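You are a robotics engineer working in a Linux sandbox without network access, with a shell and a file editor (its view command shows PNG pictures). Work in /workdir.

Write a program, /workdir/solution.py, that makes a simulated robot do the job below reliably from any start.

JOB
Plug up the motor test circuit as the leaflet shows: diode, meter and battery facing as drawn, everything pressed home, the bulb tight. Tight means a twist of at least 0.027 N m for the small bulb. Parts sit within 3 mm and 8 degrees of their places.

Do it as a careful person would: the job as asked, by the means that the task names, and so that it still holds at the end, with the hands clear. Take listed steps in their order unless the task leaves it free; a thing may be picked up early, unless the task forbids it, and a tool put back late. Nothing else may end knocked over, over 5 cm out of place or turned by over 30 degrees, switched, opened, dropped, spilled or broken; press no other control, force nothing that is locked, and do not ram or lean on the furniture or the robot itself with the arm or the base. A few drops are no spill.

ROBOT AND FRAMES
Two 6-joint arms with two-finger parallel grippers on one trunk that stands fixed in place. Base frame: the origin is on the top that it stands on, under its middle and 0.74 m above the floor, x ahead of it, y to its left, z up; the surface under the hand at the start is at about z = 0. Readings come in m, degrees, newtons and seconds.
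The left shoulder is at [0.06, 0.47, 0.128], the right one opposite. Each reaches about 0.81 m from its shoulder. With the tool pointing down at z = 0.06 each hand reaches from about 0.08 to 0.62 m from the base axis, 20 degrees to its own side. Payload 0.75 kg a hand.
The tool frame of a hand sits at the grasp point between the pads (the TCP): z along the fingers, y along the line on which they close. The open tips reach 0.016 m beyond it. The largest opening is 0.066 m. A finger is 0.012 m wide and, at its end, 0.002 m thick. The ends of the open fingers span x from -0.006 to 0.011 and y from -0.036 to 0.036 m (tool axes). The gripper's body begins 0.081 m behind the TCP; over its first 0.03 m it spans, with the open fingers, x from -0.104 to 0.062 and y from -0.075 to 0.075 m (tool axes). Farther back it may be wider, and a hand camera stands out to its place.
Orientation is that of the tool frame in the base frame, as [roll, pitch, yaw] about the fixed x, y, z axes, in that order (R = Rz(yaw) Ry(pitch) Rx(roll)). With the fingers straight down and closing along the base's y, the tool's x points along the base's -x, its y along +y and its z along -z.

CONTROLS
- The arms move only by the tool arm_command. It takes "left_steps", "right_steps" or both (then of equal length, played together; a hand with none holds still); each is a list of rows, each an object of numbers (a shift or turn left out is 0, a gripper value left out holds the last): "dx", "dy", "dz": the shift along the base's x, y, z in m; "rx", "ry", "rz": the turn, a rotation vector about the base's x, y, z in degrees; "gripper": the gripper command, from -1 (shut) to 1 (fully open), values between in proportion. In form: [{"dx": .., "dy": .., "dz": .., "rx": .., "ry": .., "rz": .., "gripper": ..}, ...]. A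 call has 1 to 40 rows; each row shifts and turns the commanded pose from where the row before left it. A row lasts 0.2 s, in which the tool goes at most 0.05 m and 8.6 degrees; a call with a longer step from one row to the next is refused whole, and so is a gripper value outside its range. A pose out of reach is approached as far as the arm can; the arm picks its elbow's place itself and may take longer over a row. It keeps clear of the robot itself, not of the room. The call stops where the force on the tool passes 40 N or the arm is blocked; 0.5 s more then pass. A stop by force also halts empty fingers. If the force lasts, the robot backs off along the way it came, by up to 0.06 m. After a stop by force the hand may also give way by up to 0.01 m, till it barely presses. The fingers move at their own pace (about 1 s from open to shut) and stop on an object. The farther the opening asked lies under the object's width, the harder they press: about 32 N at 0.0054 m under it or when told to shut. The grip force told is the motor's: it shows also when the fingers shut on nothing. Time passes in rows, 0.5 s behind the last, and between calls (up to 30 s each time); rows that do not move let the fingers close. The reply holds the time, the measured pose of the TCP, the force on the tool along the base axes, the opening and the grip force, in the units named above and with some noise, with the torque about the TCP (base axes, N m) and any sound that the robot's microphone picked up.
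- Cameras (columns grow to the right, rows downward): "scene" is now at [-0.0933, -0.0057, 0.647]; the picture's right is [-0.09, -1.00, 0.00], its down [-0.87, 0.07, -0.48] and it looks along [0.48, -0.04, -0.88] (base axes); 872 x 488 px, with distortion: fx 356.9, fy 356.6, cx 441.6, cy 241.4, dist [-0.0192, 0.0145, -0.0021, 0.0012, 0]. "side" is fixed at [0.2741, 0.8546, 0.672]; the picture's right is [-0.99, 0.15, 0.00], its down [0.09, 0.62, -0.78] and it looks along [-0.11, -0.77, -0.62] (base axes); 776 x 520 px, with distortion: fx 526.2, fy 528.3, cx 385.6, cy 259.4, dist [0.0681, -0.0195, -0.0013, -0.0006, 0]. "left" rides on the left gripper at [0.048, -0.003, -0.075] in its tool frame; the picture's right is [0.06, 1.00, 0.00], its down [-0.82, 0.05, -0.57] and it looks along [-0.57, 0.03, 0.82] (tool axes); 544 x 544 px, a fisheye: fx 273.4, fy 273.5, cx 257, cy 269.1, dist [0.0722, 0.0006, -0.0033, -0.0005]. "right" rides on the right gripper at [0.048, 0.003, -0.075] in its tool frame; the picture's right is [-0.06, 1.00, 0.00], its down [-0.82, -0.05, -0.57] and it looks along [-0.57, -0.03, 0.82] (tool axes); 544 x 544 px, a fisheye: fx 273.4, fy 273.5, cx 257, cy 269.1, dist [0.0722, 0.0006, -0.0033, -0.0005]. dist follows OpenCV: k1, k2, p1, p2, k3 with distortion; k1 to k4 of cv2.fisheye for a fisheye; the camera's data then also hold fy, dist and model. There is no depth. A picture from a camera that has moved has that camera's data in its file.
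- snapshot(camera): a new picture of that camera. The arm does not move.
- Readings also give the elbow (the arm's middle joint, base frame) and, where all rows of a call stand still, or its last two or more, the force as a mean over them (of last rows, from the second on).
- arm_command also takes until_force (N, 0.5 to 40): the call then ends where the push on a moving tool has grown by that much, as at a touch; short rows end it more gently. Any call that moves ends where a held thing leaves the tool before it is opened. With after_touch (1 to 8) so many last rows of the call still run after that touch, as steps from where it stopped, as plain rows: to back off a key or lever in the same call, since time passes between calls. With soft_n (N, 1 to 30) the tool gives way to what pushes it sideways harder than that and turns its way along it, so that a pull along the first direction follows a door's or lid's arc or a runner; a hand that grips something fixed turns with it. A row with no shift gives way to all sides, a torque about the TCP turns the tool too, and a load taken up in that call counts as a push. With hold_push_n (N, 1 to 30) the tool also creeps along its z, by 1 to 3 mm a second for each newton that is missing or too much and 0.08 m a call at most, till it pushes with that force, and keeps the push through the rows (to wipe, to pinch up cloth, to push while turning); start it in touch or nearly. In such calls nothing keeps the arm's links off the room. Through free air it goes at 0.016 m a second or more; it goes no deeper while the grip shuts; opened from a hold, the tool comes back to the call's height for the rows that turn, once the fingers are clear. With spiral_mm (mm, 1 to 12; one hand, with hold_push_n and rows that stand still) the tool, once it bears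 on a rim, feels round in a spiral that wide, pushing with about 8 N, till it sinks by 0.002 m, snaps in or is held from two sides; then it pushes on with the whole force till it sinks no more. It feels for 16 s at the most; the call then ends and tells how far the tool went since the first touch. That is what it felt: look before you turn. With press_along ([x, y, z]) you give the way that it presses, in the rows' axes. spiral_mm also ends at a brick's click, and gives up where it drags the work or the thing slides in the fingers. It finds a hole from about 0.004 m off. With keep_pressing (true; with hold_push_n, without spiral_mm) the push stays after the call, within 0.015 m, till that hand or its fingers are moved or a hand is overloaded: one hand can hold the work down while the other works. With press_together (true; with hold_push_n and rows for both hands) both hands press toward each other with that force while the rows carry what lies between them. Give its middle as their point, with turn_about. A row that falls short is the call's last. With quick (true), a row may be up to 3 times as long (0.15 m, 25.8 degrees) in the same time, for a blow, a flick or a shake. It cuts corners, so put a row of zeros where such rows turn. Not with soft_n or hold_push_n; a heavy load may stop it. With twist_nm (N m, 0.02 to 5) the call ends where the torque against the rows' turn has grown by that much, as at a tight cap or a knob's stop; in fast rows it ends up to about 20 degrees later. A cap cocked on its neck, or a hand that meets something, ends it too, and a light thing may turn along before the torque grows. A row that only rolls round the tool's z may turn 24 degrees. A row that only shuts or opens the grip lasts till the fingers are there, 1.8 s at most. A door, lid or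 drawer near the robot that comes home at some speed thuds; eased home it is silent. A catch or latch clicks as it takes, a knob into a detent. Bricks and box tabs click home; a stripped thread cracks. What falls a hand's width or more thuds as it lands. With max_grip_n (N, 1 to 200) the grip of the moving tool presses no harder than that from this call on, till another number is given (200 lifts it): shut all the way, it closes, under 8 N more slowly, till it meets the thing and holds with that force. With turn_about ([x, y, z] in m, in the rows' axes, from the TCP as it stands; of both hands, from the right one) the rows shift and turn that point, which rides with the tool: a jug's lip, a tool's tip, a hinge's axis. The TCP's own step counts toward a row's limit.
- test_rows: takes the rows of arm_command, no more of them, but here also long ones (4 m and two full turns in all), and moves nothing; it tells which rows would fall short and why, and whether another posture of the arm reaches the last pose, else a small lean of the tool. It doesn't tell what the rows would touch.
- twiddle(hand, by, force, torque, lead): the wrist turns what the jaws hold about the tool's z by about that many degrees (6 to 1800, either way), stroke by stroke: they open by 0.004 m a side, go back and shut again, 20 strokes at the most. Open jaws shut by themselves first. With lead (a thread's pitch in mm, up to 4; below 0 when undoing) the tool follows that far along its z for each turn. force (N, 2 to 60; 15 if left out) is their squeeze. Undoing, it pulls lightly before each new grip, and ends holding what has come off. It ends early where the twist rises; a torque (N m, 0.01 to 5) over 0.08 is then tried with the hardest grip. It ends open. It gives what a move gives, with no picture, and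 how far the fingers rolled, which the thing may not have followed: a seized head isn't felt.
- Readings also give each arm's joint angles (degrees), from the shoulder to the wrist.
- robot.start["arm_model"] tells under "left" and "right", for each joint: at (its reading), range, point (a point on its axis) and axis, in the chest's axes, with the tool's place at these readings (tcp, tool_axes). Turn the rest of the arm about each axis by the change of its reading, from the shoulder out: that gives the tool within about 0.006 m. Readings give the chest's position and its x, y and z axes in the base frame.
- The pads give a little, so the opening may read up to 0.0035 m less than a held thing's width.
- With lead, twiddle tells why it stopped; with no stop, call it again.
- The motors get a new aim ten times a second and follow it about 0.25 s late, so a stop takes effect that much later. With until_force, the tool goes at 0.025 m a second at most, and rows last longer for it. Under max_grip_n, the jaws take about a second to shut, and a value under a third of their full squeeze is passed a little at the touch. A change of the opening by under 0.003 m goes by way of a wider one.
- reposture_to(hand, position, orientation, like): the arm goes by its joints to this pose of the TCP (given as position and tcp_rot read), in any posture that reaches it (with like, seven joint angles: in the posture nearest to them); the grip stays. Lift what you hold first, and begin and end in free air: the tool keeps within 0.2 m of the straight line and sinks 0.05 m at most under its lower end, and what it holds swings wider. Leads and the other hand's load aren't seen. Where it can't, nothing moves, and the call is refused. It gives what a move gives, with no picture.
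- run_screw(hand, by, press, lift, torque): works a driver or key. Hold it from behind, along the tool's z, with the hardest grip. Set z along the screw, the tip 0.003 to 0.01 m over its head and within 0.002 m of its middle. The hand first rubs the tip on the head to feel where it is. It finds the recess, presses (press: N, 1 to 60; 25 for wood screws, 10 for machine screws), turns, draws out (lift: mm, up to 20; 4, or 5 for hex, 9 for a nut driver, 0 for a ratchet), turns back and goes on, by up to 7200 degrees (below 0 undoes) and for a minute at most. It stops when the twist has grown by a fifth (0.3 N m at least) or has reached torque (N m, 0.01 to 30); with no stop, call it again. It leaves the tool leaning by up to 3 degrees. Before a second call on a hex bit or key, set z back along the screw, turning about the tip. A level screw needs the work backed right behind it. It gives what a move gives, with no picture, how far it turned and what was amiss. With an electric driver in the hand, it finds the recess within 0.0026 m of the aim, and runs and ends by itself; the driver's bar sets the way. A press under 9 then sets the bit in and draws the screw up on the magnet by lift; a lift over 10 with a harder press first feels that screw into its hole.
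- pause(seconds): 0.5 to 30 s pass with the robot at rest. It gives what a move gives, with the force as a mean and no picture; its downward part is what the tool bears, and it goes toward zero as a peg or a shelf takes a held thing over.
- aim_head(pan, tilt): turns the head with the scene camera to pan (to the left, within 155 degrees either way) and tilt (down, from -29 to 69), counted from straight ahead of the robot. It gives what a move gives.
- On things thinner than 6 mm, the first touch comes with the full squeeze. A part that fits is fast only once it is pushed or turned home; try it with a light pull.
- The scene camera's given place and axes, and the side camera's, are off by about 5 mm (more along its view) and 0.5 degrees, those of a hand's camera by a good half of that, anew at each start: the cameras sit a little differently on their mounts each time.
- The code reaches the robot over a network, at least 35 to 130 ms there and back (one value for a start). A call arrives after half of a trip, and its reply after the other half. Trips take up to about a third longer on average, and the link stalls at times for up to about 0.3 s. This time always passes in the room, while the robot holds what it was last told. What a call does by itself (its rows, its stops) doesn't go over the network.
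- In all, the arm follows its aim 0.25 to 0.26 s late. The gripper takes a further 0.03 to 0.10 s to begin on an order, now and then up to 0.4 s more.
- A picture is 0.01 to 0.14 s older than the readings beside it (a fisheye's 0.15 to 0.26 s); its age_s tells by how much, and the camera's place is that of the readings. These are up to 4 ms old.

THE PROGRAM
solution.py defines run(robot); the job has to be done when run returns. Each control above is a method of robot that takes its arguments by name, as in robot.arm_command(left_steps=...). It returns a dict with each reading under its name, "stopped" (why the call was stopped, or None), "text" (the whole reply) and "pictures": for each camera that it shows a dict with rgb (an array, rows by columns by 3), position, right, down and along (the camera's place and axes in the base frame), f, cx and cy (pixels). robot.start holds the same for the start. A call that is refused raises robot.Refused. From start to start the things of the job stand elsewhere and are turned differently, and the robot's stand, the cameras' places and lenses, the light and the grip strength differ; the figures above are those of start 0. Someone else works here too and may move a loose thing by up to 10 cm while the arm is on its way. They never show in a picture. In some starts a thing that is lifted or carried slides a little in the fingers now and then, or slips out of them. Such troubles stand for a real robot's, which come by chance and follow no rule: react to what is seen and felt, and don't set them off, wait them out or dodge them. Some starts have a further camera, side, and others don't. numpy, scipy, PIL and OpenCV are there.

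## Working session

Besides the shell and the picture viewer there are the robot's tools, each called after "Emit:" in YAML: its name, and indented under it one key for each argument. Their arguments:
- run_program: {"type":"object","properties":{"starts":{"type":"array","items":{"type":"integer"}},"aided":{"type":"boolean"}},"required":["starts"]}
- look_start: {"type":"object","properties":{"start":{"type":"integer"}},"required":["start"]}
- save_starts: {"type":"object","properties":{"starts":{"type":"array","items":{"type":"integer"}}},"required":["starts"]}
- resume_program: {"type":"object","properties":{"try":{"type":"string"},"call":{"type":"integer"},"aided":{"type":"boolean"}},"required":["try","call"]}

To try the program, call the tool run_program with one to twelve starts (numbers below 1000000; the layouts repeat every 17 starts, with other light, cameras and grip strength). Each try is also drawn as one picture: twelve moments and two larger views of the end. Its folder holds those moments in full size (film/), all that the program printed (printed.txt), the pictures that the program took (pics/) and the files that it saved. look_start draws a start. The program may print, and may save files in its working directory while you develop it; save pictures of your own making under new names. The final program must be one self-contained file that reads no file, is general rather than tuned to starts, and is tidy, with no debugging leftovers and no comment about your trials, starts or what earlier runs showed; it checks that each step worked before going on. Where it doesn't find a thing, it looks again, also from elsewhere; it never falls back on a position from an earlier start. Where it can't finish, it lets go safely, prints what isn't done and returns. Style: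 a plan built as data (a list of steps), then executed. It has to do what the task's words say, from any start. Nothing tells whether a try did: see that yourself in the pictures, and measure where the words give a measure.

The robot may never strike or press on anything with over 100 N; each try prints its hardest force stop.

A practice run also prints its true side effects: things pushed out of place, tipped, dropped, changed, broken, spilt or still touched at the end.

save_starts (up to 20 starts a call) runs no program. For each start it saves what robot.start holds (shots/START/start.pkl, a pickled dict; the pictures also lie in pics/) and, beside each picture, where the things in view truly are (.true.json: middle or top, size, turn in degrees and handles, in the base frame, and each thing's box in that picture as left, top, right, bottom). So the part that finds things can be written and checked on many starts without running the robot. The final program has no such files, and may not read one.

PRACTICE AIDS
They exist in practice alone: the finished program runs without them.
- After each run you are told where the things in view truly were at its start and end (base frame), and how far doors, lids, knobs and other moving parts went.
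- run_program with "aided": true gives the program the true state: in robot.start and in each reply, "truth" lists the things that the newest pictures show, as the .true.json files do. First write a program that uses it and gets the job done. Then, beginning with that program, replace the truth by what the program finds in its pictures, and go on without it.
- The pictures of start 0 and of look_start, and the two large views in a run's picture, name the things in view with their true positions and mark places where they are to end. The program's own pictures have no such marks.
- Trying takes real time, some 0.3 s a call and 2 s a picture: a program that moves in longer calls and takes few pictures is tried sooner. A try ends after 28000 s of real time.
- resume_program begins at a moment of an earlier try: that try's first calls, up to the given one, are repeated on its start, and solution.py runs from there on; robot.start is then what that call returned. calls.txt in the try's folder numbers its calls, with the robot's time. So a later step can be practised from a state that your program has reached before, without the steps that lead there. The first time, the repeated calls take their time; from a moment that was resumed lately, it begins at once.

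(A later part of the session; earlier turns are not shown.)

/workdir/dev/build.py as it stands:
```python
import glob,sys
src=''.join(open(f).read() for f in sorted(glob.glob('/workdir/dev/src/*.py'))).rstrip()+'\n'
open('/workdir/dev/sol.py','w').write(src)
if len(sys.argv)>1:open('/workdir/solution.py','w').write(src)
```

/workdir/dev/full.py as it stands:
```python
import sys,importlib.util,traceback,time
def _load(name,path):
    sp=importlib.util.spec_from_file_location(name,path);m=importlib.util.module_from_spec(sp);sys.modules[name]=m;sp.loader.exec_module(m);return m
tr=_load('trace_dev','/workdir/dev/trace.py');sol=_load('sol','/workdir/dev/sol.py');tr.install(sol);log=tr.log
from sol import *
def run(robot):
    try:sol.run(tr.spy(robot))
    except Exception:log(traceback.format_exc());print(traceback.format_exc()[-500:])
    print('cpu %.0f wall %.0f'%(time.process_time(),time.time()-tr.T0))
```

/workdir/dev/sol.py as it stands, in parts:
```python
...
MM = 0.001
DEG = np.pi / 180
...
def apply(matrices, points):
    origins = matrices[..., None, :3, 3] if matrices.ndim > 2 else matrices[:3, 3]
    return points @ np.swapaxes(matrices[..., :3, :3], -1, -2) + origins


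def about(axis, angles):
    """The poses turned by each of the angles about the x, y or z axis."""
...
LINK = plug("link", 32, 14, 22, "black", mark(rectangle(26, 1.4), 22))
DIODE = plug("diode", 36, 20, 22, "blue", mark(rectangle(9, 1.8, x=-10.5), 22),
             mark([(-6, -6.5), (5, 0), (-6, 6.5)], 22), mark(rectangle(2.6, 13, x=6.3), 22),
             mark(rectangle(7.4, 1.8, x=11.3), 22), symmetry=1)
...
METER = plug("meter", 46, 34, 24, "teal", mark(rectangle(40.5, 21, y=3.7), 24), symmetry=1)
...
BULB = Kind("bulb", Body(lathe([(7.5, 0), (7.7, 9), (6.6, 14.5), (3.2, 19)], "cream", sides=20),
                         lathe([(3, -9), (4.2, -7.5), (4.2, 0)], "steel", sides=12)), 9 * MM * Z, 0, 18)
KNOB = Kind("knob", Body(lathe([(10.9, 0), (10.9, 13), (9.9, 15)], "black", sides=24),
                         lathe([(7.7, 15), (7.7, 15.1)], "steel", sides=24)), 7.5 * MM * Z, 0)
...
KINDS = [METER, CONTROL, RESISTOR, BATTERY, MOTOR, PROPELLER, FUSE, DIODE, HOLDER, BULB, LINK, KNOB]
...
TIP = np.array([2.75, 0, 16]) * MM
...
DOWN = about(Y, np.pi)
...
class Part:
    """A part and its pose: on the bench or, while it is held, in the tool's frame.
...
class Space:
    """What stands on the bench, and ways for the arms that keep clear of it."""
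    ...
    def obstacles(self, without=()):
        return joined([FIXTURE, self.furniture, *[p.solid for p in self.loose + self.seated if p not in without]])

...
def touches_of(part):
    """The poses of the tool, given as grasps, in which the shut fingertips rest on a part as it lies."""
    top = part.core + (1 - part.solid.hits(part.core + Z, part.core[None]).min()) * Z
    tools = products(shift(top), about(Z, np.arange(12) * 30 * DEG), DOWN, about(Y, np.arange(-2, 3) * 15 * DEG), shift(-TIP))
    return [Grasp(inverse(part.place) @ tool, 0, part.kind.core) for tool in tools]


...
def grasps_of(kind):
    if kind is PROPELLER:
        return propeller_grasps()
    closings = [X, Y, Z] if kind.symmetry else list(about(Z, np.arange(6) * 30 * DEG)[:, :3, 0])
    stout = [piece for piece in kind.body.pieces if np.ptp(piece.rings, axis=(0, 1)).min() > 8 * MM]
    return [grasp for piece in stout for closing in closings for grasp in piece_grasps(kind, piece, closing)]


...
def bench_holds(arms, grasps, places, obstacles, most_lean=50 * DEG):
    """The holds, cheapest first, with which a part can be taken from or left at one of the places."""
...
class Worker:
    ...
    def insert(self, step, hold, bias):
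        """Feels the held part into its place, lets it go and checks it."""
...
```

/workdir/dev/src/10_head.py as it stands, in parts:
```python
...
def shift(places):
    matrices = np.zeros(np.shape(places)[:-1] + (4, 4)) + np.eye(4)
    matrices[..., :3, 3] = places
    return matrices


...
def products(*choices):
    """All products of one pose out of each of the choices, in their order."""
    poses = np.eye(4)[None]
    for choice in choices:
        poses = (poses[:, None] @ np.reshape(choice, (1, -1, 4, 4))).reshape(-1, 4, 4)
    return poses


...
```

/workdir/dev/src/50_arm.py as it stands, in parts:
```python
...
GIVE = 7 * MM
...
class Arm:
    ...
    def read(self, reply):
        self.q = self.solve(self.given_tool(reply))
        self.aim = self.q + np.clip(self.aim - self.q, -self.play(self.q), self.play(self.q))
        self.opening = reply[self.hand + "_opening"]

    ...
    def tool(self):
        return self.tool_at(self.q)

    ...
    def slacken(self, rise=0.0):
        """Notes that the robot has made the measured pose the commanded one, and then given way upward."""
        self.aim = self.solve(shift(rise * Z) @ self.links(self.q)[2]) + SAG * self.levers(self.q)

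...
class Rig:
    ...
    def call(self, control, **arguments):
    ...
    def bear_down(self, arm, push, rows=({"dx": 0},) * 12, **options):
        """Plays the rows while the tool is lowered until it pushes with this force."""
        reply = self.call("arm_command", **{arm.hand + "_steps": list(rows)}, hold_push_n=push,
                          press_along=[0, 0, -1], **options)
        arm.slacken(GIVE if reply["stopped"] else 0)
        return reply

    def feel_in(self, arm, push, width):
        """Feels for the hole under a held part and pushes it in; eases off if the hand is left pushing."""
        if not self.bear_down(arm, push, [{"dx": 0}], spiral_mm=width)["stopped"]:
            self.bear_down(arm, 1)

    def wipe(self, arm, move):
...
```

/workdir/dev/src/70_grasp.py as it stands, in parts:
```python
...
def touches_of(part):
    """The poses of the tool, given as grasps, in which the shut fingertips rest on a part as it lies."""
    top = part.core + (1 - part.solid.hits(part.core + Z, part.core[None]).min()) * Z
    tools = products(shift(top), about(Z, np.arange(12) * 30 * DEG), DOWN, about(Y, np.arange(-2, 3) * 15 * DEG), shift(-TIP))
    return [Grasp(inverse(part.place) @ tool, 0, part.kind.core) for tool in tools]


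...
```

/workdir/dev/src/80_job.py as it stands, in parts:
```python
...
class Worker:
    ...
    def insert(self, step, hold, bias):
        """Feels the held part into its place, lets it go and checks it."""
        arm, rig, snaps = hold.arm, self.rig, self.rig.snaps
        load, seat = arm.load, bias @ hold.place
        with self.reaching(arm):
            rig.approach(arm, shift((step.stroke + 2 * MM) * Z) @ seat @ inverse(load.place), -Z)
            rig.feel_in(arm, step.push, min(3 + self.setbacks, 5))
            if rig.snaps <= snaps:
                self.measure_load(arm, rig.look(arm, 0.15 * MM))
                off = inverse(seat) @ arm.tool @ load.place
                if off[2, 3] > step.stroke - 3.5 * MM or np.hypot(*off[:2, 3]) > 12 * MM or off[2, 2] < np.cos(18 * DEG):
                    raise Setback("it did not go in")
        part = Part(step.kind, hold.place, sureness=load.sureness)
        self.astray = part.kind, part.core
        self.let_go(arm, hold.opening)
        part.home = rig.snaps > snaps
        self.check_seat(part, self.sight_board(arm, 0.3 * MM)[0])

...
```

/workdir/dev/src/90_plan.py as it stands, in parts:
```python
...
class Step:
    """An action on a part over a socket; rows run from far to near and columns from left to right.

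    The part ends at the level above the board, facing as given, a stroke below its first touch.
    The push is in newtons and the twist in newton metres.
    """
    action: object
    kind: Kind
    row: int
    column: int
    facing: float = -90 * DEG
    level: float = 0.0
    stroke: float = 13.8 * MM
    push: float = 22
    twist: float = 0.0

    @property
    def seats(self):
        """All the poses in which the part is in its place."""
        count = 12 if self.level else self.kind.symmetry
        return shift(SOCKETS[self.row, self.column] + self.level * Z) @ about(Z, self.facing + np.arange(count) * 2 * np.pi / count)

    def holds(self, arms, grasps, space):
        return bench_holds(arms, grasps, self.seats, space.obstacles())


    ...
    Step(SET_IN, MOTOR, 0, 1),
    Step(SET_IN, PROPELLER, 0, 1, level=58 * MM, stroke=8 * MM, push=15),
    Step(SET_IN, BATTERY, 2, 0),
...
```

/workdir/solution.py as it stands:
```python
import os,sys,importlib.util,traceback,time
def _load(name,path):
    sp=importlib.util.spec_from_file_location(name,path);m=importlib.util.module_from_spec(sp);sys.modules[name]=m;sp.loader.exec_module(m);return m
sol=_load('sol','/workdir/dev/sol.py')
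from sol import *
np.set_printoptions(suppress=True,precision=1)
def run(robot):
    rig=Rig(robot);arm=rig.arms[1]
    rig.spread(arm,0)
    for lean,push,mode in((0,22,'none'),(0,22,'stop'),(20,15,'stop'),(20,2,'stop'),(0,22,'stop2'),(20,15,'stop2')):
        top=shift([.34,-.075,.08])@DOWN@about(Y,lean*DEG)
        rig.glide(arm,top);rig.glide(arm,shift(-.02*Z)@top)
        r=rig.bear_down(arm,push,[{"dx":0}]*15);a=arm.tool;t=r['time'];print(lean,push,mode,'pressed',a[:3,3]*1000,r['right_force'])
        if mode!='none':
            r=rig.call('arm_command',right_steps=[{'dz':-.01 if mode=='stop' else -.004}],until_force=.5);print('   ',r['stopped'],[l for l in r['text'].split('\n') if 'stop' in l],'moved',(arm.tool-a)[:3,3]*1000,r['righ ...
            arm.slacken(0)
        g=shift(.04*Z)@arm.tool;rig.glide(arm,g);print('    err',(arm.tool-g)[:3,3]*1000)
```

```bash
cd /workdir/dev && cat src/60_space.py src/75_scout.py
```

```text
# ---------------------------------------------------------------- getting about

# No loose part reaches above this level; the hands travel over it.
CLUTTER = Body(box(3000, 3000, -100, 66))
DOWN = about(Y, np.pi)


@dataclass(eq=False)
class Part:
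    """A part and its pose: on the bench or, while it is held, in the tool's frame.

    With it go the views that it was measured in, the log odds that it does not face the other way,
    its pose in the hand when it was last known to move there, and whether it has snapped home.
    """
    kind: Kind
    place: np.ndarray
    views: list = field(default_factory=list)
    sureness: float = 0.0
    anchor: np.ndarray = None
    home: bool = False

    @property
    def core(self):
        return apply(self.place, self.kind.core)

    @property
    def solid(self):
        return self.kind.body.at(self.place)


def parking(arm):
    return arm.base @ shift([0.27, -0.5 * arm.side, 0.28]) @ DOWN


class Space:
    """What stands on the bench, and ways for the arms that keep clear of it."""

    def __init__(self, rig, stand):
        self.rig = rig
        self.furniture = joined([BACKDROP, STANDS.at(stand)])
        self.loose, self.seated, self.errand = [], [], None
        self.dice = np.random.default_rng(0)

    def obstacles(self, without=()):
        return joined([FIXTURE, self.furniture, *[p.solid for p in self.loose + self.seated if p not in without]])

    def taken(self):
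        """The room that is known to be taken up by something other than the bench."""
        return joined([self.furniture, *[part.solid for part in self.loose + self.seated]])

    def ground(self):
        return joined([FIXTURE, *[part.solid for part in self.seated]])

    def lying(self, kind):
        return [part for part in self.loose if part.kind is kind]

    def skyline(self):
        return joined([CLUTTER, self.furniture, *[part.solid for part in self.seated]])

    def raised(self, arm, q):
        """These joint angles, or those that lift the hand straight up out of the clutter."""
        lift = CLUTTER.corners[:, 2].max() + 22 * MM - arm.cloud(q)[:, 2].min()
        return arm.joints_for(shift(lift * Z) @ arm.tool_at(q)) if lift > 5 * MM else q

    def way(self, arm, goal):
        """Joint angles through which the arm gets to the goal, or None."""
        other = self.rig.other(arm)
        hazards = ((self.skyline(), 15 * MM), (other.solid(other.q), 45 * MM))
        last = arm.joints_for(goal)
        start, end = self.raised(arm, arm.q), self.raised(arm, last)

        def pinch(corners):
            """By how much a way lacks the berth due to the hazards; less is due near its ends."""
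            cloud = arm.cloud(np.vstack([np.linspace(a, b, 14) for a, b in zip(corners, corners[1:])]))
            gone = np.r_[0, np.cumsum(np.linalg.norm(np.diff(cloud, axis=0), axis=-1).max(1))]
            lack = 0
            for solid, berth in hazards:
                gaps = np.array([solid.near(points.mean(0), 0.55).gaps(points).min() for points in cloud])
                ends = np.minimum(gaps[0] + 0.1 * gone, gaps[-1] + 0.1 * (gone[-1] - gone))
                lack = max(lack, np.max(np.minimum(berth, ends - 2 * MM) - gaps) * 15 * MM / berth)
            return lack

        detours = self.dice.normal(size=(60, 6)) * np.linspace(0.05, 0.6, 60)[:, None] * [1, 0.6, 0.6, 1, 0.6, 1]
        middles = [[]] + [[arm.joints_for(shift(lift * Z) @ arm.tool_at(q)) for q in (start, end)] for lift in (0.04, 0.09)]
        least, best = 7 * MM, None
        for middle in middles + [[q] for q in np.clip((start + end) / 2 + detours, LOWEST, HIGHEST)]:
            if least > 0 and all(np.all((q >= LOWEST) & (q <= HIGHEST)) for q in middle):
                lack = pinch([start, *middle, end])
                if lack < least:
                    least, best = lack, [arm.q, start, *middle, end, last]
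        return best and [b for a, b in zip(best, best[1:]) if b is not a]

    def travel(self, arm, goal):
        other, self.errand = self.rig.other(arm), (arm, goal)
        if not other.load and min(arm.side * (other.tool - tool)[1, 3] for tool in (arm.tool, goal)) < 0.3:
            self.park(other)
        corners = self.way(arm, goal)
        if not corners:
            raise Setback(f"no free way for the {arm.hand} arm")
        self.rig.follow(arm, corners)

    def park(self, arm):
        corners = self.way(arm, parking(arm)) if distance(arm.tool, parking(arm)) > 0.05 else None
        if corners:
            self.rig.follow(arm, corners)

    def viewpoints(self, arm, point):
        """Two tool poses, soon reached, from which the hand's camera sees the point from different sides."""
        leans = [np.eye(4), *about(X, [-0.3, 0.3]), *about(Y, [-0.5, -0.3, 0.25, 0.45])]
        tools = shift(point) @ products(about(Z, np.arange(12) * 30 * DEG), DOWN, leans, shift([-0.005, 0, -0.075]))
        lowest = apply(tools, finger_cloud(WIDEST)[::8])[..., 2].min(1)
        tools = shift(np.maximum(0.086 - lowest, 0)[:, None] * Z) @ tools
        obstacles = joined([self.furniture, *[part.solid for part in self.seated]])
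        q = arm.joints_for(tools)
        eyes = (tools @ arm.eye)[:, :3, 3]
        hidden = [joined([FIXTURE, obstacles]).hits(eye, point[None], 4 * MM).min() < 0.85 for eye in eyes]
        costs = arm.strain(tools) + 2.0 * np.array(hidden) + 1.5 * (1 - unit(eyes - point)[:, 2])
        costs[obstacles.gaps(apply(tools, hand_cloud(WIDEST)[::4])).min(1) < 18 * MM] = np.inf
        apart = np.arccos(np.clip(unit(eyes - point) @ unit(eyes - point).T, -1, 1))
        total = (costs + 0.15 * np.abs(q - arm.q).max(1))[:, None] + costs + 0.3 * np.abs(q[:, None] - q).max(2) \
            + 6 * np.maximum(36 * DEG - apart, 0)
        i, j = np.unravel_index(total.argmin(), total.shape)
        return total[i, j], [tools[i], tools[j]]

    def awkwardness(self, arm, tools):
        return arm.strain(tools) + tightness(self.furniture.gaps(apply(tools, PALM.cloud[::9])).min(1), 10 * MM, 30 * MM)

    def free_spot(self, arm, attitude):
        """A pose with this lean of the tool, over a level and empty spot that is easy to get at, and the spot's height."""
        grid, obstacles = level_grid(-0.05 * X, 0.2, 0.5, 5 * MM), self.obstacles()
        free = [np.array([obstacles.gaps(row + z * MM * Z) > 0 for row in grid]) for z in (6, 16, 26)]
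        on_mat = np.array([FIXTURE.gaps(row + 6 * MM * Z) < 0 for row in grid])
        room = np.max([cv2.distanceTransform(np.uint8(floor & free[1] & free[2]), cv2.DIST_L2, 5) * 5 * MM
                       for floor in (free[0], on_mat)], 0)
        grid[..., 2] = 12 * MM * on_mat
        room, spots = np.minimum(room[4:-4:3, 4:-4:3], 55 * MM).ravel(), grid[4:-4:3, 4:-4:3].reshape(-1, 3)
        yaws, options = about(Z, np.arange(8) * 45 * DEG), []
        for i in np.flatnonzero(room >= room.max() - 20 * MM):
            grips = products(shift(spots[i] + 0.02 * Z), yaws, DOWN, about(Y, [-0.5, 0, 0.5]))
            tools = products(shift(spots[i] + 0.1 * Z), yaws, pose(attitude[:3, :3]))
            costs = arm.strain(tools) + self.awkwardness(arm, shift(-0.08 * Z) @ tools)
            cost = costs.min() + np.minimum(self.awkwardness(arm, grips), 4).mean() - room[i] / (10 * MM)
            options.append((cost, tools[costs.argmin()], spots[i, 2]))
        return min(options, key=lambda option: option[0])[1:]

    def way_out(self, arm, part, tool):
        """The level shift by which a part, drawn along by the tool in this pose, gains most room."""
        moves = about(Z, np.arange(16) * 22.5 * DEG)[:, :3, 0] * 35 * MM
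        points, walls = apply(part.place, part.kind.body.cloud[::3]), self.obstacles([part]).beside(part.core)
        gaps = [np.minimum(walls.gaps(points + share * moves[:, None]).min(1), 25 * MM) for share in (0.3, 0.6, 1)]
        return moves[np.argmin(np.minimum(self.awkwardness(arm, shift(moves) @ tool), 9) - np.mean(gaps, 0) / (4 * MM))]


# ---------------------------------------------------------------- looking about

# For the left hand: the tool's place in mm, and its turns about x, y and z in degrees.
BOARD_VIEWS = [(20, 80, 160, 0, 0, 0), (-20, 70, 130, 0, 0, -80), (0, 50, 130, 0, 0, -150),
               (-30, 40, 150, -50, 0, -90), (-20, 110, 140, 10, -25, -30), (30, 110, 140, 0, 25, 0)]
TABLE_VIEWS = [(80, 250, 170, 0, 0, 0), (80, 400, 170, 0, 0, 0), (-80, 360, 170, 0, 0, 0),
               (-100, 180, 170, 0, 0, 0), (-150, 110, 170, 0, 15, -60)]
HEAD_AIMS = [(0, 62), (20, 55), (-20, 55), (0, 45)]


def believable(fit, doubt=0):
    return fit.score > 30 + min(doubt, 0) and fit.merit > 225 + doubt


def squared_up(kind, place):
    """The same pose, but for a round part with its x axis level, and for the propeller with its blades' top side up."""
    if kind is PROPELLER and place[2, 2] < 0:
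        return place @ shift(7.5 * MM * Z) @ about(X, np.pi)
    return place if kind.symmetry else place @ about(Z, np.arctan2(-place[2, 0], place[2, 1]))


class Scout:
    """Calibrates the arms on the board, finds the loose parts and measures how they lie."""

    def __init__(self, rig):
        self.rig, self.survey = rig, None
        self.duds = []
        for arm in rig.arms:
            rig.follow(arm, [arm.joints_for(parking(arm))])
        benches = (find_board(self.head_view(*aim)) for aim in HEAD_AIMS)
        bench = next((bench for bench in benches if bench is not None), None)
        if bench is None:
            raise Setback("the board is not to be seen")
        self.stand = inverse(bench)
        self.space = Space(rig, self.stand)
        calibrations = [Calibration(arm, self.stand) for arm in rig.arms]
        self.survey = Survey([view for c in calibrations for view in self.calibrate(c)] + [self.overview()])

    def head_view(self, pan, tilt):
        """A view from the head, with the camera's pose in the robot's base frame."""
        self.rig.call("aim_head", pan=pan, tilt=tilt)
        picture = self.rig.robot.snapshot(camera="scene")["pictures"]["scene"]
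        return View(picture, given_camera(picture), [200] * 3, slack=8 * MM)

    def overview(self):
        view = self.head_view(*HEAD_AIMS[0])
        view.camera, view.blockers = self.stand @ view.camera, [arm.solid(arm.q) for arm in self.rig.arms]
        view.white = np.float32(np.median(board_white(view), 0))
        return view

    def tour(self, arm, stops, offset=0 * Z):
        """Gives a view from each of the stops that the arm can get to."""
        for x, y, z, roll, pitch, yaw in stops:
            tool = shift(np.array([x, -arm.side * y, z]) * MM + offset) @ about(X, -arm.side * roll * DEG) \
                @ about(Y, pitch * DEG) @ about(Z, -arm.side * yaw * DEG) @ DOWN
            if np.isfinite(arm.strain(tool)):
                with suppress(Setback):
                    self.space.travel(arm, tool)
                    yield self.rig.look(arm, slack=2 * MM)

    def calibrate(self, calibration):
        """Calibrates an arm on the board's sockets; gives the views that it took of the board and the table."""
        arm, views = calibration.arm, []
        for view in self.tour(arm, BOARD_VIEWS):
            view, points, pixels = registered(roughly_registered(view), (8 * MM, 4 * MM, 1.5 * MM), 30 * WOBBLE)
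            if len(points) >= 6:
                calibration.add(arm.q, view, points, pixels)
                views.append(view)
        if len(views) < 3:
            raise Setback(f"the {arm.hand} camera does not make out the board")
        arm.white = np.median(np.vstack([board_white(view) for view in views]), 0)
        for view in views:
            view.white = np.float32(arm.white)
        calibration.add(None, placed(views[0], arm.eye), *spot_fingertips(arm, views))
        for view in self.tour(arm, TABLE_VIEWS):
            view, points, pixels = registered(view, (5 * MM, 1.5 * MM), 6 * WOBBLE)
            if len(points) >= 4:
                calibration.add(arm.q, view, points, pixels)
            views.append(view)
        self.space.park(arm)
        return views

    def look_round(self, offset):
        """Surveys the whole table anew, from stops that are shifted by the offset."""
        views = []
        for arm in self.rig.arms:
            self.rig.spread(arm, WIDEST)
            views += self.tour(arm, BOARD_VIEWS[:1] + TABLE_VIEWS, offset)
            self.space.park(arm)
        self.survey = Survey(views + [self.overview()])

    def close_views(self, point):
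        """Two close views of a point, by the arm that is best placed for it."""
        (cost, tools), arm = min(((self.space.viewpoints(arm, point), arm) for arm in self.rig.arms), key=lambda o: o[0][0])
        if not np.isfinite(cost):
            raise Setback("no camera can be brought near")
        self.rig.spread(arm, WIDEST)
        views = []
        for tool in tools:
            self.space.travel(arm, tool)
            views.append(self.rig.look(arm))
        return views

    def inspect(self, kind, point, views):
        """Notes the part of this kind, or of its colour, that the views show near the point."""
        for view in views:
            view.blockers.append(self.space.ground().beside(point))
        fits = [(Search(k, views, point, self.space.ground()).best(), k) for k in KINDS if k.colour == kind.colour]
        fit, kind = max(fits, key=lambda found: found[0].score)
        part = Part(kind, squared_up(kind, fit.place), views)
        if believable(fit, self.doubt(part.core)) and self.space.taken().gaps(part.core) > 0:
            self.space.loose.append(part)
        else:
            self.duds.append(point)

    def doubt(self, point):
        """How much speaks against a spot for having let one down before; on the board, pale parts show less."""
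        duds = sum(np.linalg.norm(point - dud) < 15 * MM for dud in self.duds)
        return 25 * min(duds, 3) - 50 * (FIXTURE.gaps(point * [1, 1, 0] + (BOARD_TOP - MM) * Z) < 0)

    def follow_leads(self, kind, count, survey, most):
        """Inspects the likeliest spots of a survey until so many loose parts of the kind are known."""
        leads = survey.leads(kind, self.space.taken()) if len(self.space.lying(kind)) < count else []
        leads.sort(key=lambda lead: self.doubt(lead[0]) - lead[1])
        for point, _ in leads[:count + most]:
            if len(self.space.lying(kind)) < count and self.space.taken().gaps(point) > 4 * MM:
                try:
                    self.inspect(kind, point, self.close_views(point))
                except Setback:
                    self.duds.append(point)

    def find(self, kind, count, last_seen):
        """Sees to it that so many loose parts of the kind are known: looks where one was last seen, then all round."""
        if len(self.space.lying(kind)) < count and last_seen is not None:
            point = last_seen * [1, 1, 0] + (max(floors_near(self.space.ground(), last_seen)) + 12 * MM) * Z
            with suppress(Setback):
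                views = self.close_views(point)
                self.inspect(kind, point, views)
                self.follow_leads(kind, count, Survey(views), 0)
        for offset in (0 * Z, [-0.04, 0.03, -0.02], [0.02, -0.05, 0.02]):
            if len(self.space.lying(kind)) < count:
                self.look_round(np.array(offset))
                self.follow_leads(kind, count, self.survey, 3)
```

```bash
cd /workdir && ls runs/023_start33/pics | grep png | tr '\n' ' '; python3 - <<'E'
import cv2,numpy as np
fs=['runs/023_start33/pics/160_left.png','runs/023_start33/pics/158_left.png','runs/023_start30/pics/137_left.png']
import os
ims=[cv2.imread(f) for f in fs if os.path.exists(f)]
cv2.imwrite('v/a.png',np.hstack(ims))
E
```

```text
000_left.png 000_right.png 000_scene.png 000_side.png 005_scene.png 007_left.png 010_left.png 012_left.png 015_left.png 017_left.png 020_left.png 022_left.png 024_left.png 027_left.png 029_left.png 032_left.png 036_right.png 038_right.png 041_right.png 043_right.png 046_right.png 048_right.png 051_right.png 053_right.png 055_right.png 058_right.png 060_right.png 064_scene.png 068_left.png 070_left.png 074_right.png 077_right.png 080_right.png 083_right.png 087_left.png 089_left.png 093_right.png 095_right.png 099_right.png 101_right.png 105_left.png 107_left.png 111_right.png 113_right.png 117_left.png 119_left.png 124_right.png 126_right.png 130_left.png 132_left.png 136_right.png 138_right.png 141_right.png 143_right.png 147_left.png 149_left.png 153_right.png 155_right.png 158_left.png 161_left.png 164_right.png 166_right.png 178_left.png 180_left.png 183_left.png 185_left.png 189_left.png 191_left.png 202_right.png 205_right.png 208_left.png 214_left.png 217_left.png 220_right.png 222_right.png 229_right.png 233_right.png 242_right.png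 246_right.png 253_right.png 255_right.png 261_right.png 264_right.png 268_left.png 281_left.png 295_left.png 307_left.png 319_left.png 327_right.png 333_right.png 337_right.png 340_left.png 342_left.png 351_left.png 355_left.png 366_left.png 369_right.png 376_right.png 379_right.png 388_right.png 
```

View /workdir/v/a.png

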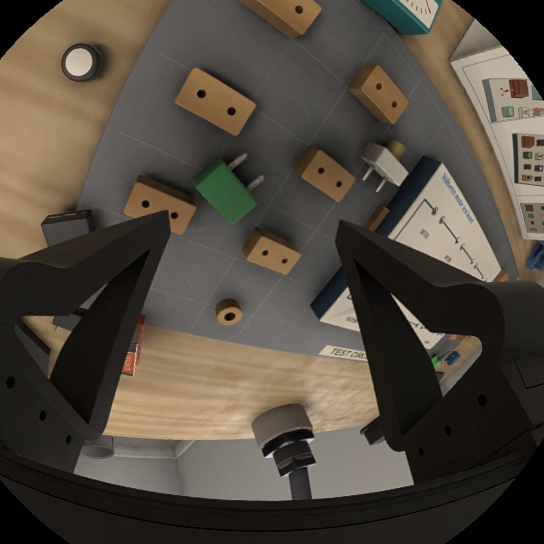

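```bash
cd /workdir && python3 - <<'E'
import cv2,numpy as np
fs=['runs/023_start33/pics/183_left.png','runs/023_start33/pics/189_left.png','runs/023_start33/pics/191_left.png']
ims=[cv2.imread(f) for f in fs]
cv2.imwrite('v/a.png',np.hstack(ims))
E
```

```text
(no output)
```

View /workdir/v/a.png

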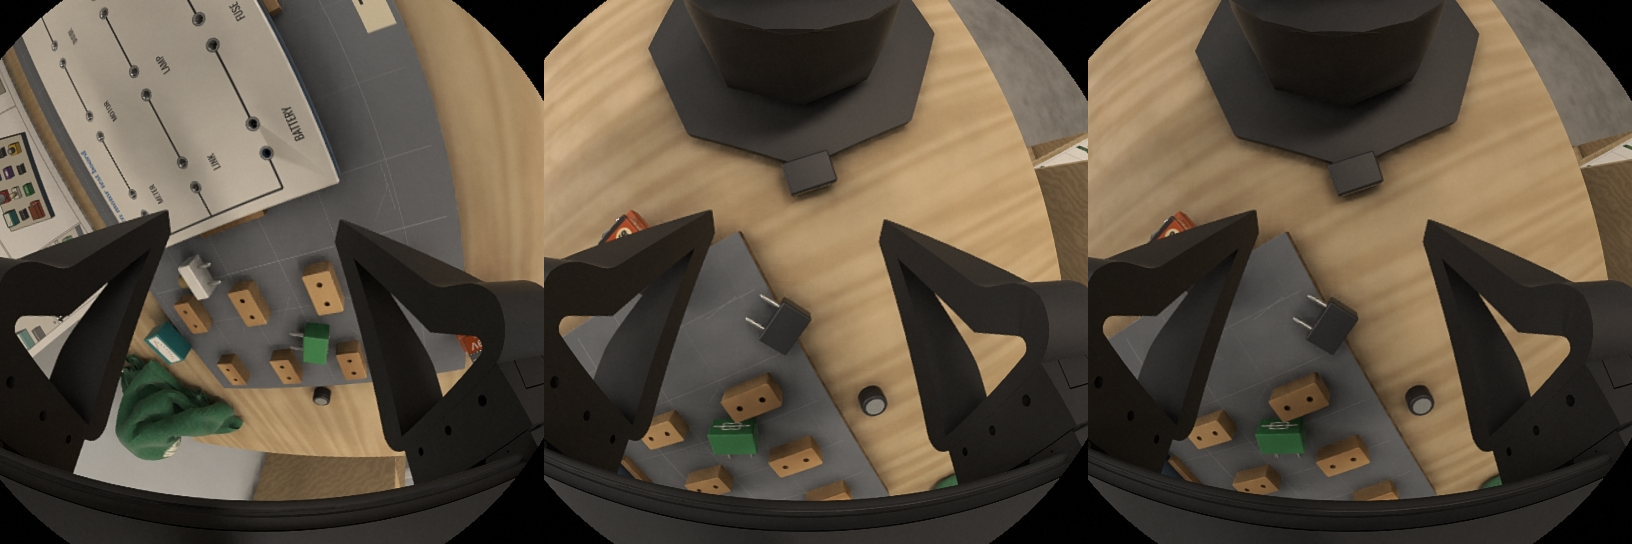

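```bash
cd /workdir/dev && cp -r src src_old5 && python3 - <<'E'
import re
def sub(f,a,b):
    s=open(f).read();assert s.count(a)==1,(f,a,s.count(a));open(f,'w').write(s.replace(a,b))
sub('src/50_arm.py','''    def feel_in(self, arm, push, width):
        """Feels for the hole under a held part and pushes it in; eases off if the hand is left pushing."""
        if not self.bear_down(arm, push, [{"dx": 0}], spiral_mm=width)["stopped"]:
            self.bear_down(arm, 1)
''','''    def feel_in(self, arm, push, depth, width):
        """Lowers a held part, feels for its hole unless it sinks by the depth, pushes it in and eases off."""
        top = arm.tool[2, 3]
        self.bear_down(arm, 2, [{"dx": 0}] * 8)
        if top - arm.tool[2, 3] > depth:
            reply = self.bear_down(arm, push)
        else:
            reply = self.bear_down(arm, push, [{"dx": 0}], spiral_mm=width)
        if not reply["stopped"]:
            self.call("arm_command", **{arm.hand + "_steps": [{"dz": -4 * MM}]}, until_force=0.5)
            arm.slacken(GIVE)
''')
sub('src/80_job.py','''            rig.feel_in(arm, step.push, min(3 + self.setbacks, 5))
''','''            rig.feel_in(arm, step.push, 2 * MM + 0.6 * step.stroke, step.seek * min(1 + self.setbacks / 3, 1.7))
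''')
sub('src/80_job.py','''                if off[2, 3] > step.stroke - 3.5 * MM or np.hypot(*off[:2, 3]) > 12 * MM or off[2, 2] < np.cos(18 * DEG):
''','''                sunk = -3 * MM < off[2, 3] < max(step.stroke - 3.5 * MM, 3 * MM)
                if not sunk or np.hypot(*off[:2, 3]) > 12 * MM or off[2, 2] < np.cos(18 * DEG):
''')
sub('src/90_plan.py','''    The push is in newtons and the twist in newton metres.
''','''    The push is in newtons, the seek for its hole in millimetres and the twist in newton metres.
''')
sub('src/90_plan.py','''    push: float = 22
''','''    push: float = 22
    seek: float = 3
''')
sub('src/90_plan.py','stroke=8 * MM, push=15)','stroke=8 * MM, push=15, seek=2)')
E
python3 build.py; cat evplan.py; cat evoff.py | head -30; ls ../runs/023_start33/c
```

```text
from dbg import *
from multiprocessing import Pool
FITS=pickle.load(open('/workdir/data/fits.pkl','rb'))
NAME={k.name:k for k in KIND.values()}
def one(k):
    rig,sp=setup(k);sp.loose=[Part(NAME[f['name']],squared_up(NAME[f['name']],f['place'])) for f in FITS if f['k']==k];out=[]
    for step in PLAN:
        kind=step.kind;P=sp.lying(kind)
        if P:
            p=min(P,key=lambda p:abs(p.core[1]-step.seats[0,1,3]));t0=time.process_time();G=grasps_of(kind);t1=time.process_time()
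            a=bench_holds(rig.arms,G,[p.place],sp.obstacles([p]));b=step.holds(rig.arms,G,sp);t2=time.process_time()
            c,route=cheapest_route(kind,rig.arms,a,b,sp.skyline());t3=time.process_time()
            s='%2d %-13s a%4d b%4d tilt%4d cost %.1f t %.1f %.1f %.1f '%(k,kind.name,len(a),len(b),np.degrees(np.arccos(np.clip(p.place[2,2],-1,1))),c,t1-t0,t2-t1,t3-t2)
            if route:s+=' '.join('%s/w%d/l%d/c%.1f+%.1f'%(h.arm.hand[0],h.grasp.width*1000+.5,np.degrees(np.arccos(-h.tool[2,2]*.99999)),h.grasp.cost,h.cost) for h in route)
            else:s+=str(p.core*1000)
            out.append(s);sp.loose.remove(p)
        sp.seated.append(Part(kind,step.seats[0]))
    return out
if __name__=='__main__':
    for o in Pool(2).imap(one,eval(sys.argv[1])):print('\n'.join(o))
import os;os.environ['OPENBLAS_NUM_THREADS']='1'
import sys,glob,pickle,time
sys.path.insert(0,'/workdir/dev')
import sol;from sol import *
sys.modules['sol']=sol
np.set_printoptions(suppress=True,linewidth=200,precision=1)
NAME={k.name:k for k in KINDS}
from multiprocessing import Pool
def one(run):
    arms=pickle.load(open(sorted(glob.glob(f'/workdir/runs/{run}/c/*.pkl'))[0],'rb'))['arms'];out=[]
    tr=open(f'/workdir/runs/{run}/trace.txt').read().split('\n')
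    for f in sorted(glob.glob(f'/workdir/runs/{run}/d/*_offer.pkl')):
        name,(own,view),place,old=pickle.load(open(f,'rb'));kind=NAME[name]
        for v in(own,view):v.rgb=cv2.imdecode(v.rgb,1)
        eye=min(arms,key=lambda a:np.abs(a['white']-own.white).sum())['eye'];tool=own.camera@inverse(eye)
        t=time.process_time();b=search_offered(kind,own,view,tool,place);a=np.degrees(angle(b.place,place));C=shift(kind.core)
        out.append((run,f[-13:-10],name,'turn %.0f'%a,'d %.1f'%(1000*distance(b.place@C,old@C)),'%.0f %.2f'%(b.score,b.share),'%.1fs'%(time.process_time()-t),a>3 or distance(b.place@C,old@C)>1e-3 or b.merit<270))
    return out
for o in Pool(2).imap(one,sys.argv[1:]):
    print(len(o))
    for x in o:
        if x[-1]:print(*x[:-1])
172.pkl
207.pkl
227.pkl
275.pkl
283.pkl
323.pkl
```

```bash
cd /workdir/dev && cat dbg.py | head -40; cat > x5.py <<'E'
import os;os.environ['OPENBLAS_NUM_THREADS']='1'
import sys,pickle,glob,time
sys.path.insert(0,'/workdir/dev')
import sol,trace as tr
from sol import *
np.set_printoptions(suppress=True,linewidth=200,precision=1)
def load(run,n=0):
    d=pickle.load(open(sorted(glob.glob(f'/workdir/runs/{run}/c/*.pkl'))[n],'rb'));rig=object.__new__(Rig);rig.arms=[]
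    for a in d['arms']:x=object.__new__(Arm);x.__dict__.update(a,load=None,grasp=None,mishaps=[]);rig.arms.append(x)
    sp=Space(rig,d['stand']);sp.loose=[Part(KINDS[k],p) for k,p,V in d['loose']];sp.seated=[Part(KINDS[k],p) for k,p in d['seated']]
    return rig,sp,d
if __name__=='__main__':
    rig,sp,d=load('023_start33');arm=rig.arms[0];S=apply(arm.base,arm.shoulder);print(S*1000)
    sp.loose=[]
    for kind in(LINK,DIODE,METER,BULB,KNOB):
      for r in(.105,.115,.125,.135,.15):
        out=[]
        for yaw in range(0,360,30):
            R=about(Z,yaw*DEG)@about(X,np.pi/2);P=R.copy();P[:3,3]=np.r_[S[:2]+r*np.array([.92,-.39]),0]-R[:3,:3]@kind.core*[1,1,0];P[2,3]=-apply(R,kind.body.corners)[:,2].min()
            p=Part(kind,P);ob=sp.obstacles()
            h=bench_holds([arm],grasps_of(kind),[P],ob);t=bench_holds([arm],touches_of(p),[P],ob)
            out.append('%4.1f/%3.1f'%(h[0].worth if h else np.inf,t[0].cost if t else np.inf))
        print(kind.name,r,*out)
E
python3 x5.py
```

```text
from ds import *
class R:pass
def setup(k):
    st=pickle.load(open(f'/workdir/shots/{k}/start.pkl','rb'));O=pickle.load(open(f'/workdir/data/s{k}.pkl','rb'))[0]['O']
    r=R();r.start=st;rig=Rig(r);stand=shift([-O[0,3],-O[1,3],0])
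    for a in rig.arms:a.base=stand;a.q=a.aim=a.joints_for(parking(a))
    return rig,Space(rig,stand)
if __name__=='__main__':
  for k in(0,1):
    rig,sp=setup(k)
    for arm in rig.arms:
      for (i,j) in((0,0),(0,3),(1,1),(2,0),(2,3)):
        for yaw in(0,90):
            T=shift(SOCKETS[i,j]+.06*Z)@about(Z,arm.side*yaw*DEG)@DOWN
            if not np.isfinite(arm.strain(T)):continue
            q=arm.joints_for(T);busy=joined([hand_solid(.03).at(shift(-d*Z)@T) for d in(0,.02,.04)]+[LIMB.at(arm.base@arm.links(q)[1])]);t=time.process_time()
            w=rig.other(arm);W=sp.watchpoint(w,SOCKETS[i,j]+.015*Z,busy)
            print(k,arm.hand,i,j,yaw,None if W is None else((W@w.eye)[:3,3]-SOCKETS[i,j],W[:3,2],W[:3,0]),'%.2f'%(time.process_time()-t))
[-272.8  472.5  127.5]
link 0.105  inf/inf  inf/inf  inf/inf  inf/inf  inf/inf  inf/inf  inf/inf  inf/inf  inf/inf  inf/inf  inf/inf  inf/inf
link 0.115  inf/inf  inf/inf  inf/inf  inf/inf  inf/inf  inf/inf  inf/inf  inf/inf  inf/inf  inf/inf  inf/inf  inf/inf
link 0.125  inf/2.5  inf/2.5  4.6/2.5  3.2/2.5  inf/2.5  5.6/2.5  inf/2.5  inf/2.5  4.6/2.5  3.2/2.5  inf/2.5  5.6/2.5
link 0.135  3.5/1.5  4.3/1.5  3.8/1.5  2.3/1.5  3.9/1.5  4.7/1.5  3.5/1.5  4.3/1.5  3.8/1.5  2.3/1.5  3.9/1.5  4.7/1.5
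link 0.15  2.4/0.7  2.3/0.7  2.0/0.7  1.5/0.7  2.5/0.7  3.6/0.7  2.4/0.7  2.3/0.7  2.0/0.7  1.5/0.7  2.5/0.7  3.6/0.7
diode 0.105  inf/inf  inf/inf  inf/inf  inf/inf  inf/inf  inf/inf  inf/inf  inf/inf  inf/inf  inf/inf  inf/inf  inf/inf
diode 0.115  inf/inf  inf/inf  4.6/inf  inf/inf  inf/inf  inf/inf  inf/inf  inf/inf  4.6/inf  inf/inf  inf/inf  inf/inf
diode 0.125  inf/2.0  4.4/2.0  3.4/2.0  2.4/2.0  inf/2.0  4.1/2.0  inf/2.0  4.4/2.0  3.4/2.0  2.4/2.0  inf/2.0  4.1/2.0
diode 0.135  2.9/1.2  3.1/1.2  2.6/1.2  1.6/1.2  3.1/1.2  3.1/1.2  2.9/1.2  3.1/1.2  2.6/1.2  1.6/1.2  3.1/1.2  3.1/1.2
diode 0.15  1.9/0.6  2.0/0.6  1.5/0.6  1.0/0.6  1.8/0.6  2.3/0.6  1.9/0.6  2.0/0.6  1.5/0.6  1.0/0.6  1.8/0.6  2.3/0.6
meter 0.105  4.5/inf  inf/inf  inf/inf  3.9/inf  inf/inf  inf/inf  4.5/inf  inf/inf  inf/inf  3.9/inf  inf/inf  inf/inf
meter 0.115  3.7/inf  4.8/inf  3.1/inf  3.1/inf  4.2/inf  inf/inf  3.7/inf  4.8/inf  3.1/inf  3.1/inf  4.2/inf  inf/inf
meter 0.125  3.2/2.0  2.9/2.0  2.2/2.0  2.3/2.0  3.5/2.0  3.2/2.0  3.2/2.0  2.9/2.0  2.2/2.0  2.3/2.0  3.5/2.0  3.2/2.0
meter 0.135  2.6/1.2  2.0/1.2  1.5/1.2  1.5/1.2  2.9/1.2  2.3/1.2  2.6/1.2  2.0/1.2  1.5/1.2  1.5/1.2  2.9/1.2  2.3/1.2
meter 0.15  1.6/0.6  1.1/0.6  1.0/0.6  0.9/0.6  1.7/0.6  1.5/0.6  1.6/0.6  1.1/0.6  1.0/0.6  0.9/0.6  1.7/0.6  1.5/0.6
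bulb 0.105  inf/inf  inf/inf  inf/inf  inf/inf  inf/inf  inf/inf  inf/inf  inf/inf  inf/inf  inf/inf  inf/inf  inf/inf
bulb 0.115  inf/inf  inf/inf  inf/inf  inf/inf  inf/inf  inf/inf  inf/inf  inf/inf  inf/inf  6.0/inf  inf/inf  inf/inf
bulb 0.125  inf/2.4  inf/2.4  6.9/2.4  inf/2.4  inf/2.4  inf/2.4  inf/2.4  6.7/2.4  5.9/2.4  4.1/2.4  6.4/2.4  inf/2.4
bulb 0.135  inf/1.5  6.5/1.5  5.9/1.5  4.0/1.5  inf/1.5  inf/1.5  inf/1.5  5.7/1.5  5.2/1.5  3.3/1.5  5.4/1.5  inf/1.5
bulb 0.15  6.3/0.7  4.3/0.7  4.1/0.7  2.9/0.7  4.3/0.7  inf/0.7  5.7/0.7  3.6/0.7  3.3/0.7  2.6/0.7  3.5/0.7  inf/0.7
knob 0.105  inf/inf  inf/inf  inf/inf  inf/inf  inf/inf  inf/inf  inf/inf  inf/inf  inf/inf  inf/inf  inf/inf  inf/inf
knob 0.115  inf/inf  inf/inf  inf/inf  inf/inf  inf/inf  inf/inf  inf/inf  inf/inf  5.7/inf  inf/inf  inf/inf  inf/inf
knob 0.125  inf/2.0  5.8/2.0  4.9/2.0  3.4/2.0  inf/2.0  inf/2.0  inf/2.0  5.5/2.0  4.7/2.0  3.4/2.0  inf/2.0  inf/2.0
knob 0.135  inf/1.2  4.7/1.2  4.1/1.2  2.5/1.2  4.7/1.2  inf/1.2  inf/1.2  4.6/1.2  4.1/1.2  2.5/1.2  4.4/1.2  inf/1.2
knob 0.15  4.7/0.6  2.5/0.6  2.2/0.6  1.7/0.6  2.8/0.6  inf/0.6  4.7/0.6  2.5/0.6  2.2/0.6  1.7/0.6  2.7/0.6  inf/0.6
```

```bash
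cd /workdir/dev && python3 - <<'E'
def sub(f,a,b):
    s=open(f).read();assert s.count(a)==1,(f,a,s.count(a));open(f,'w').write(s.replace(a,b))
sub('src/70_grasp.py','''    tools = products(shift(top), about(Z, np.arange(12) * 30 * DEG), DOWN, about(Y, np.arange(-2, 3) * 15 * DEG), shift(-TIP))
''','''    leans = [*about(Y, np.arange(-2, 3) * 15 * DEG), *about(X, np.array([-42, -30, 30, 42]) * DEG)]
    tools = products(shift(top), about(Z, np.arange(12) * 30 * DEG), DOWN, leans, shift(-TIP))
''')
E
python3 build.py; sed -i 's/for kind in(LINK,DIODE,METER,BULB,KNOB)/for kind in(LINK,BULB)/' x5.py; python3 x5.py; cp full.py ../solution.py
```

```text
[-272.8  472.5  127.5]
link 0.105  inf/2.3  inf/2.3  inf/2.3  inf/2.3  inf/2.3  inf/2.3  inf/2.3  inf/2.3  inf/2.3  inf/2.3  inf/2.3  inf/2.3
link 0.115  inf/1.9  inf/1.9  inf/1.9  inf/1.9  inf/1.9  inf/1.9  inf/1.9  inf/1.9  inf/1.9  inf/1.9  inf/1.9  inf/1.9
link 0.125  inf/1.6  inf/1.6  4.6/1.6  3.2/1.6  inf/1.6  5.6/1.6  inf/1.6  inf/1.6  4.6/1.6  3.2/1.6  inf/1.6  5.6/1.6
link 0.135  3.5/1.2  4.3/1.2  3.8/1.2  2.3/1.2  3.9/1.2  4.7/1.2  3.5/1.2  4.3/1.2  3.8/1.2  2.3/1.2  3.9/1.2  4.7/1.2
link 0.15  2.4/0.7  2.3/0.7  2.0/0.7  1.5/0.7  2.5/0.7  3.6/0.7  2.4/0.7  2.3/0.7  2.0/0.7  1.5/0.7  2.5/0.7  3.6/0.7
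bulb 0.105  inf/2.3  inf/2.3  inf/2.3  inf/2.3  inf/2.3  inf/2.3  inf/2.3  inf/2.3  inf/2.3  inf/2.3  inf/2.3  inf/2.3
bulb 0.115  inf/1.9  inf/1.9  inf/1.9  inf/1.9  inf/1.9  inf/1.9  inf/1.9  inf/1.9  inf/1.9  6.0/1.9  inf/1.9  inf/1.9
bulb 0.125  inf/1.6  inf/1.6  6.9/1.6  inf/1.6  inf/1.6  inf/1.6  inf/1.6  6.7/1.6  5.9/1.6  4.1/1.6  6.4/1.6  inf/1.6
bulb 0.135  inf/1.2  6.5/1.2  5.9/1.2  4.0/1.2  inf/1.2  inf/1.2  inf/1.2  5.7/1.2  5.2/1.2  3.3/1.2  5.4/1.2  inf/1.2
bulb 0.15  6.3/0.7  4.3/0.7  4.1/0.7  2.9/0.7  4.3/0.7  inf/0.7  5.7/0.7  3.6/0.7  3.3/0.7  2.6/0.7  3.5/0.7  inf/0.7
```

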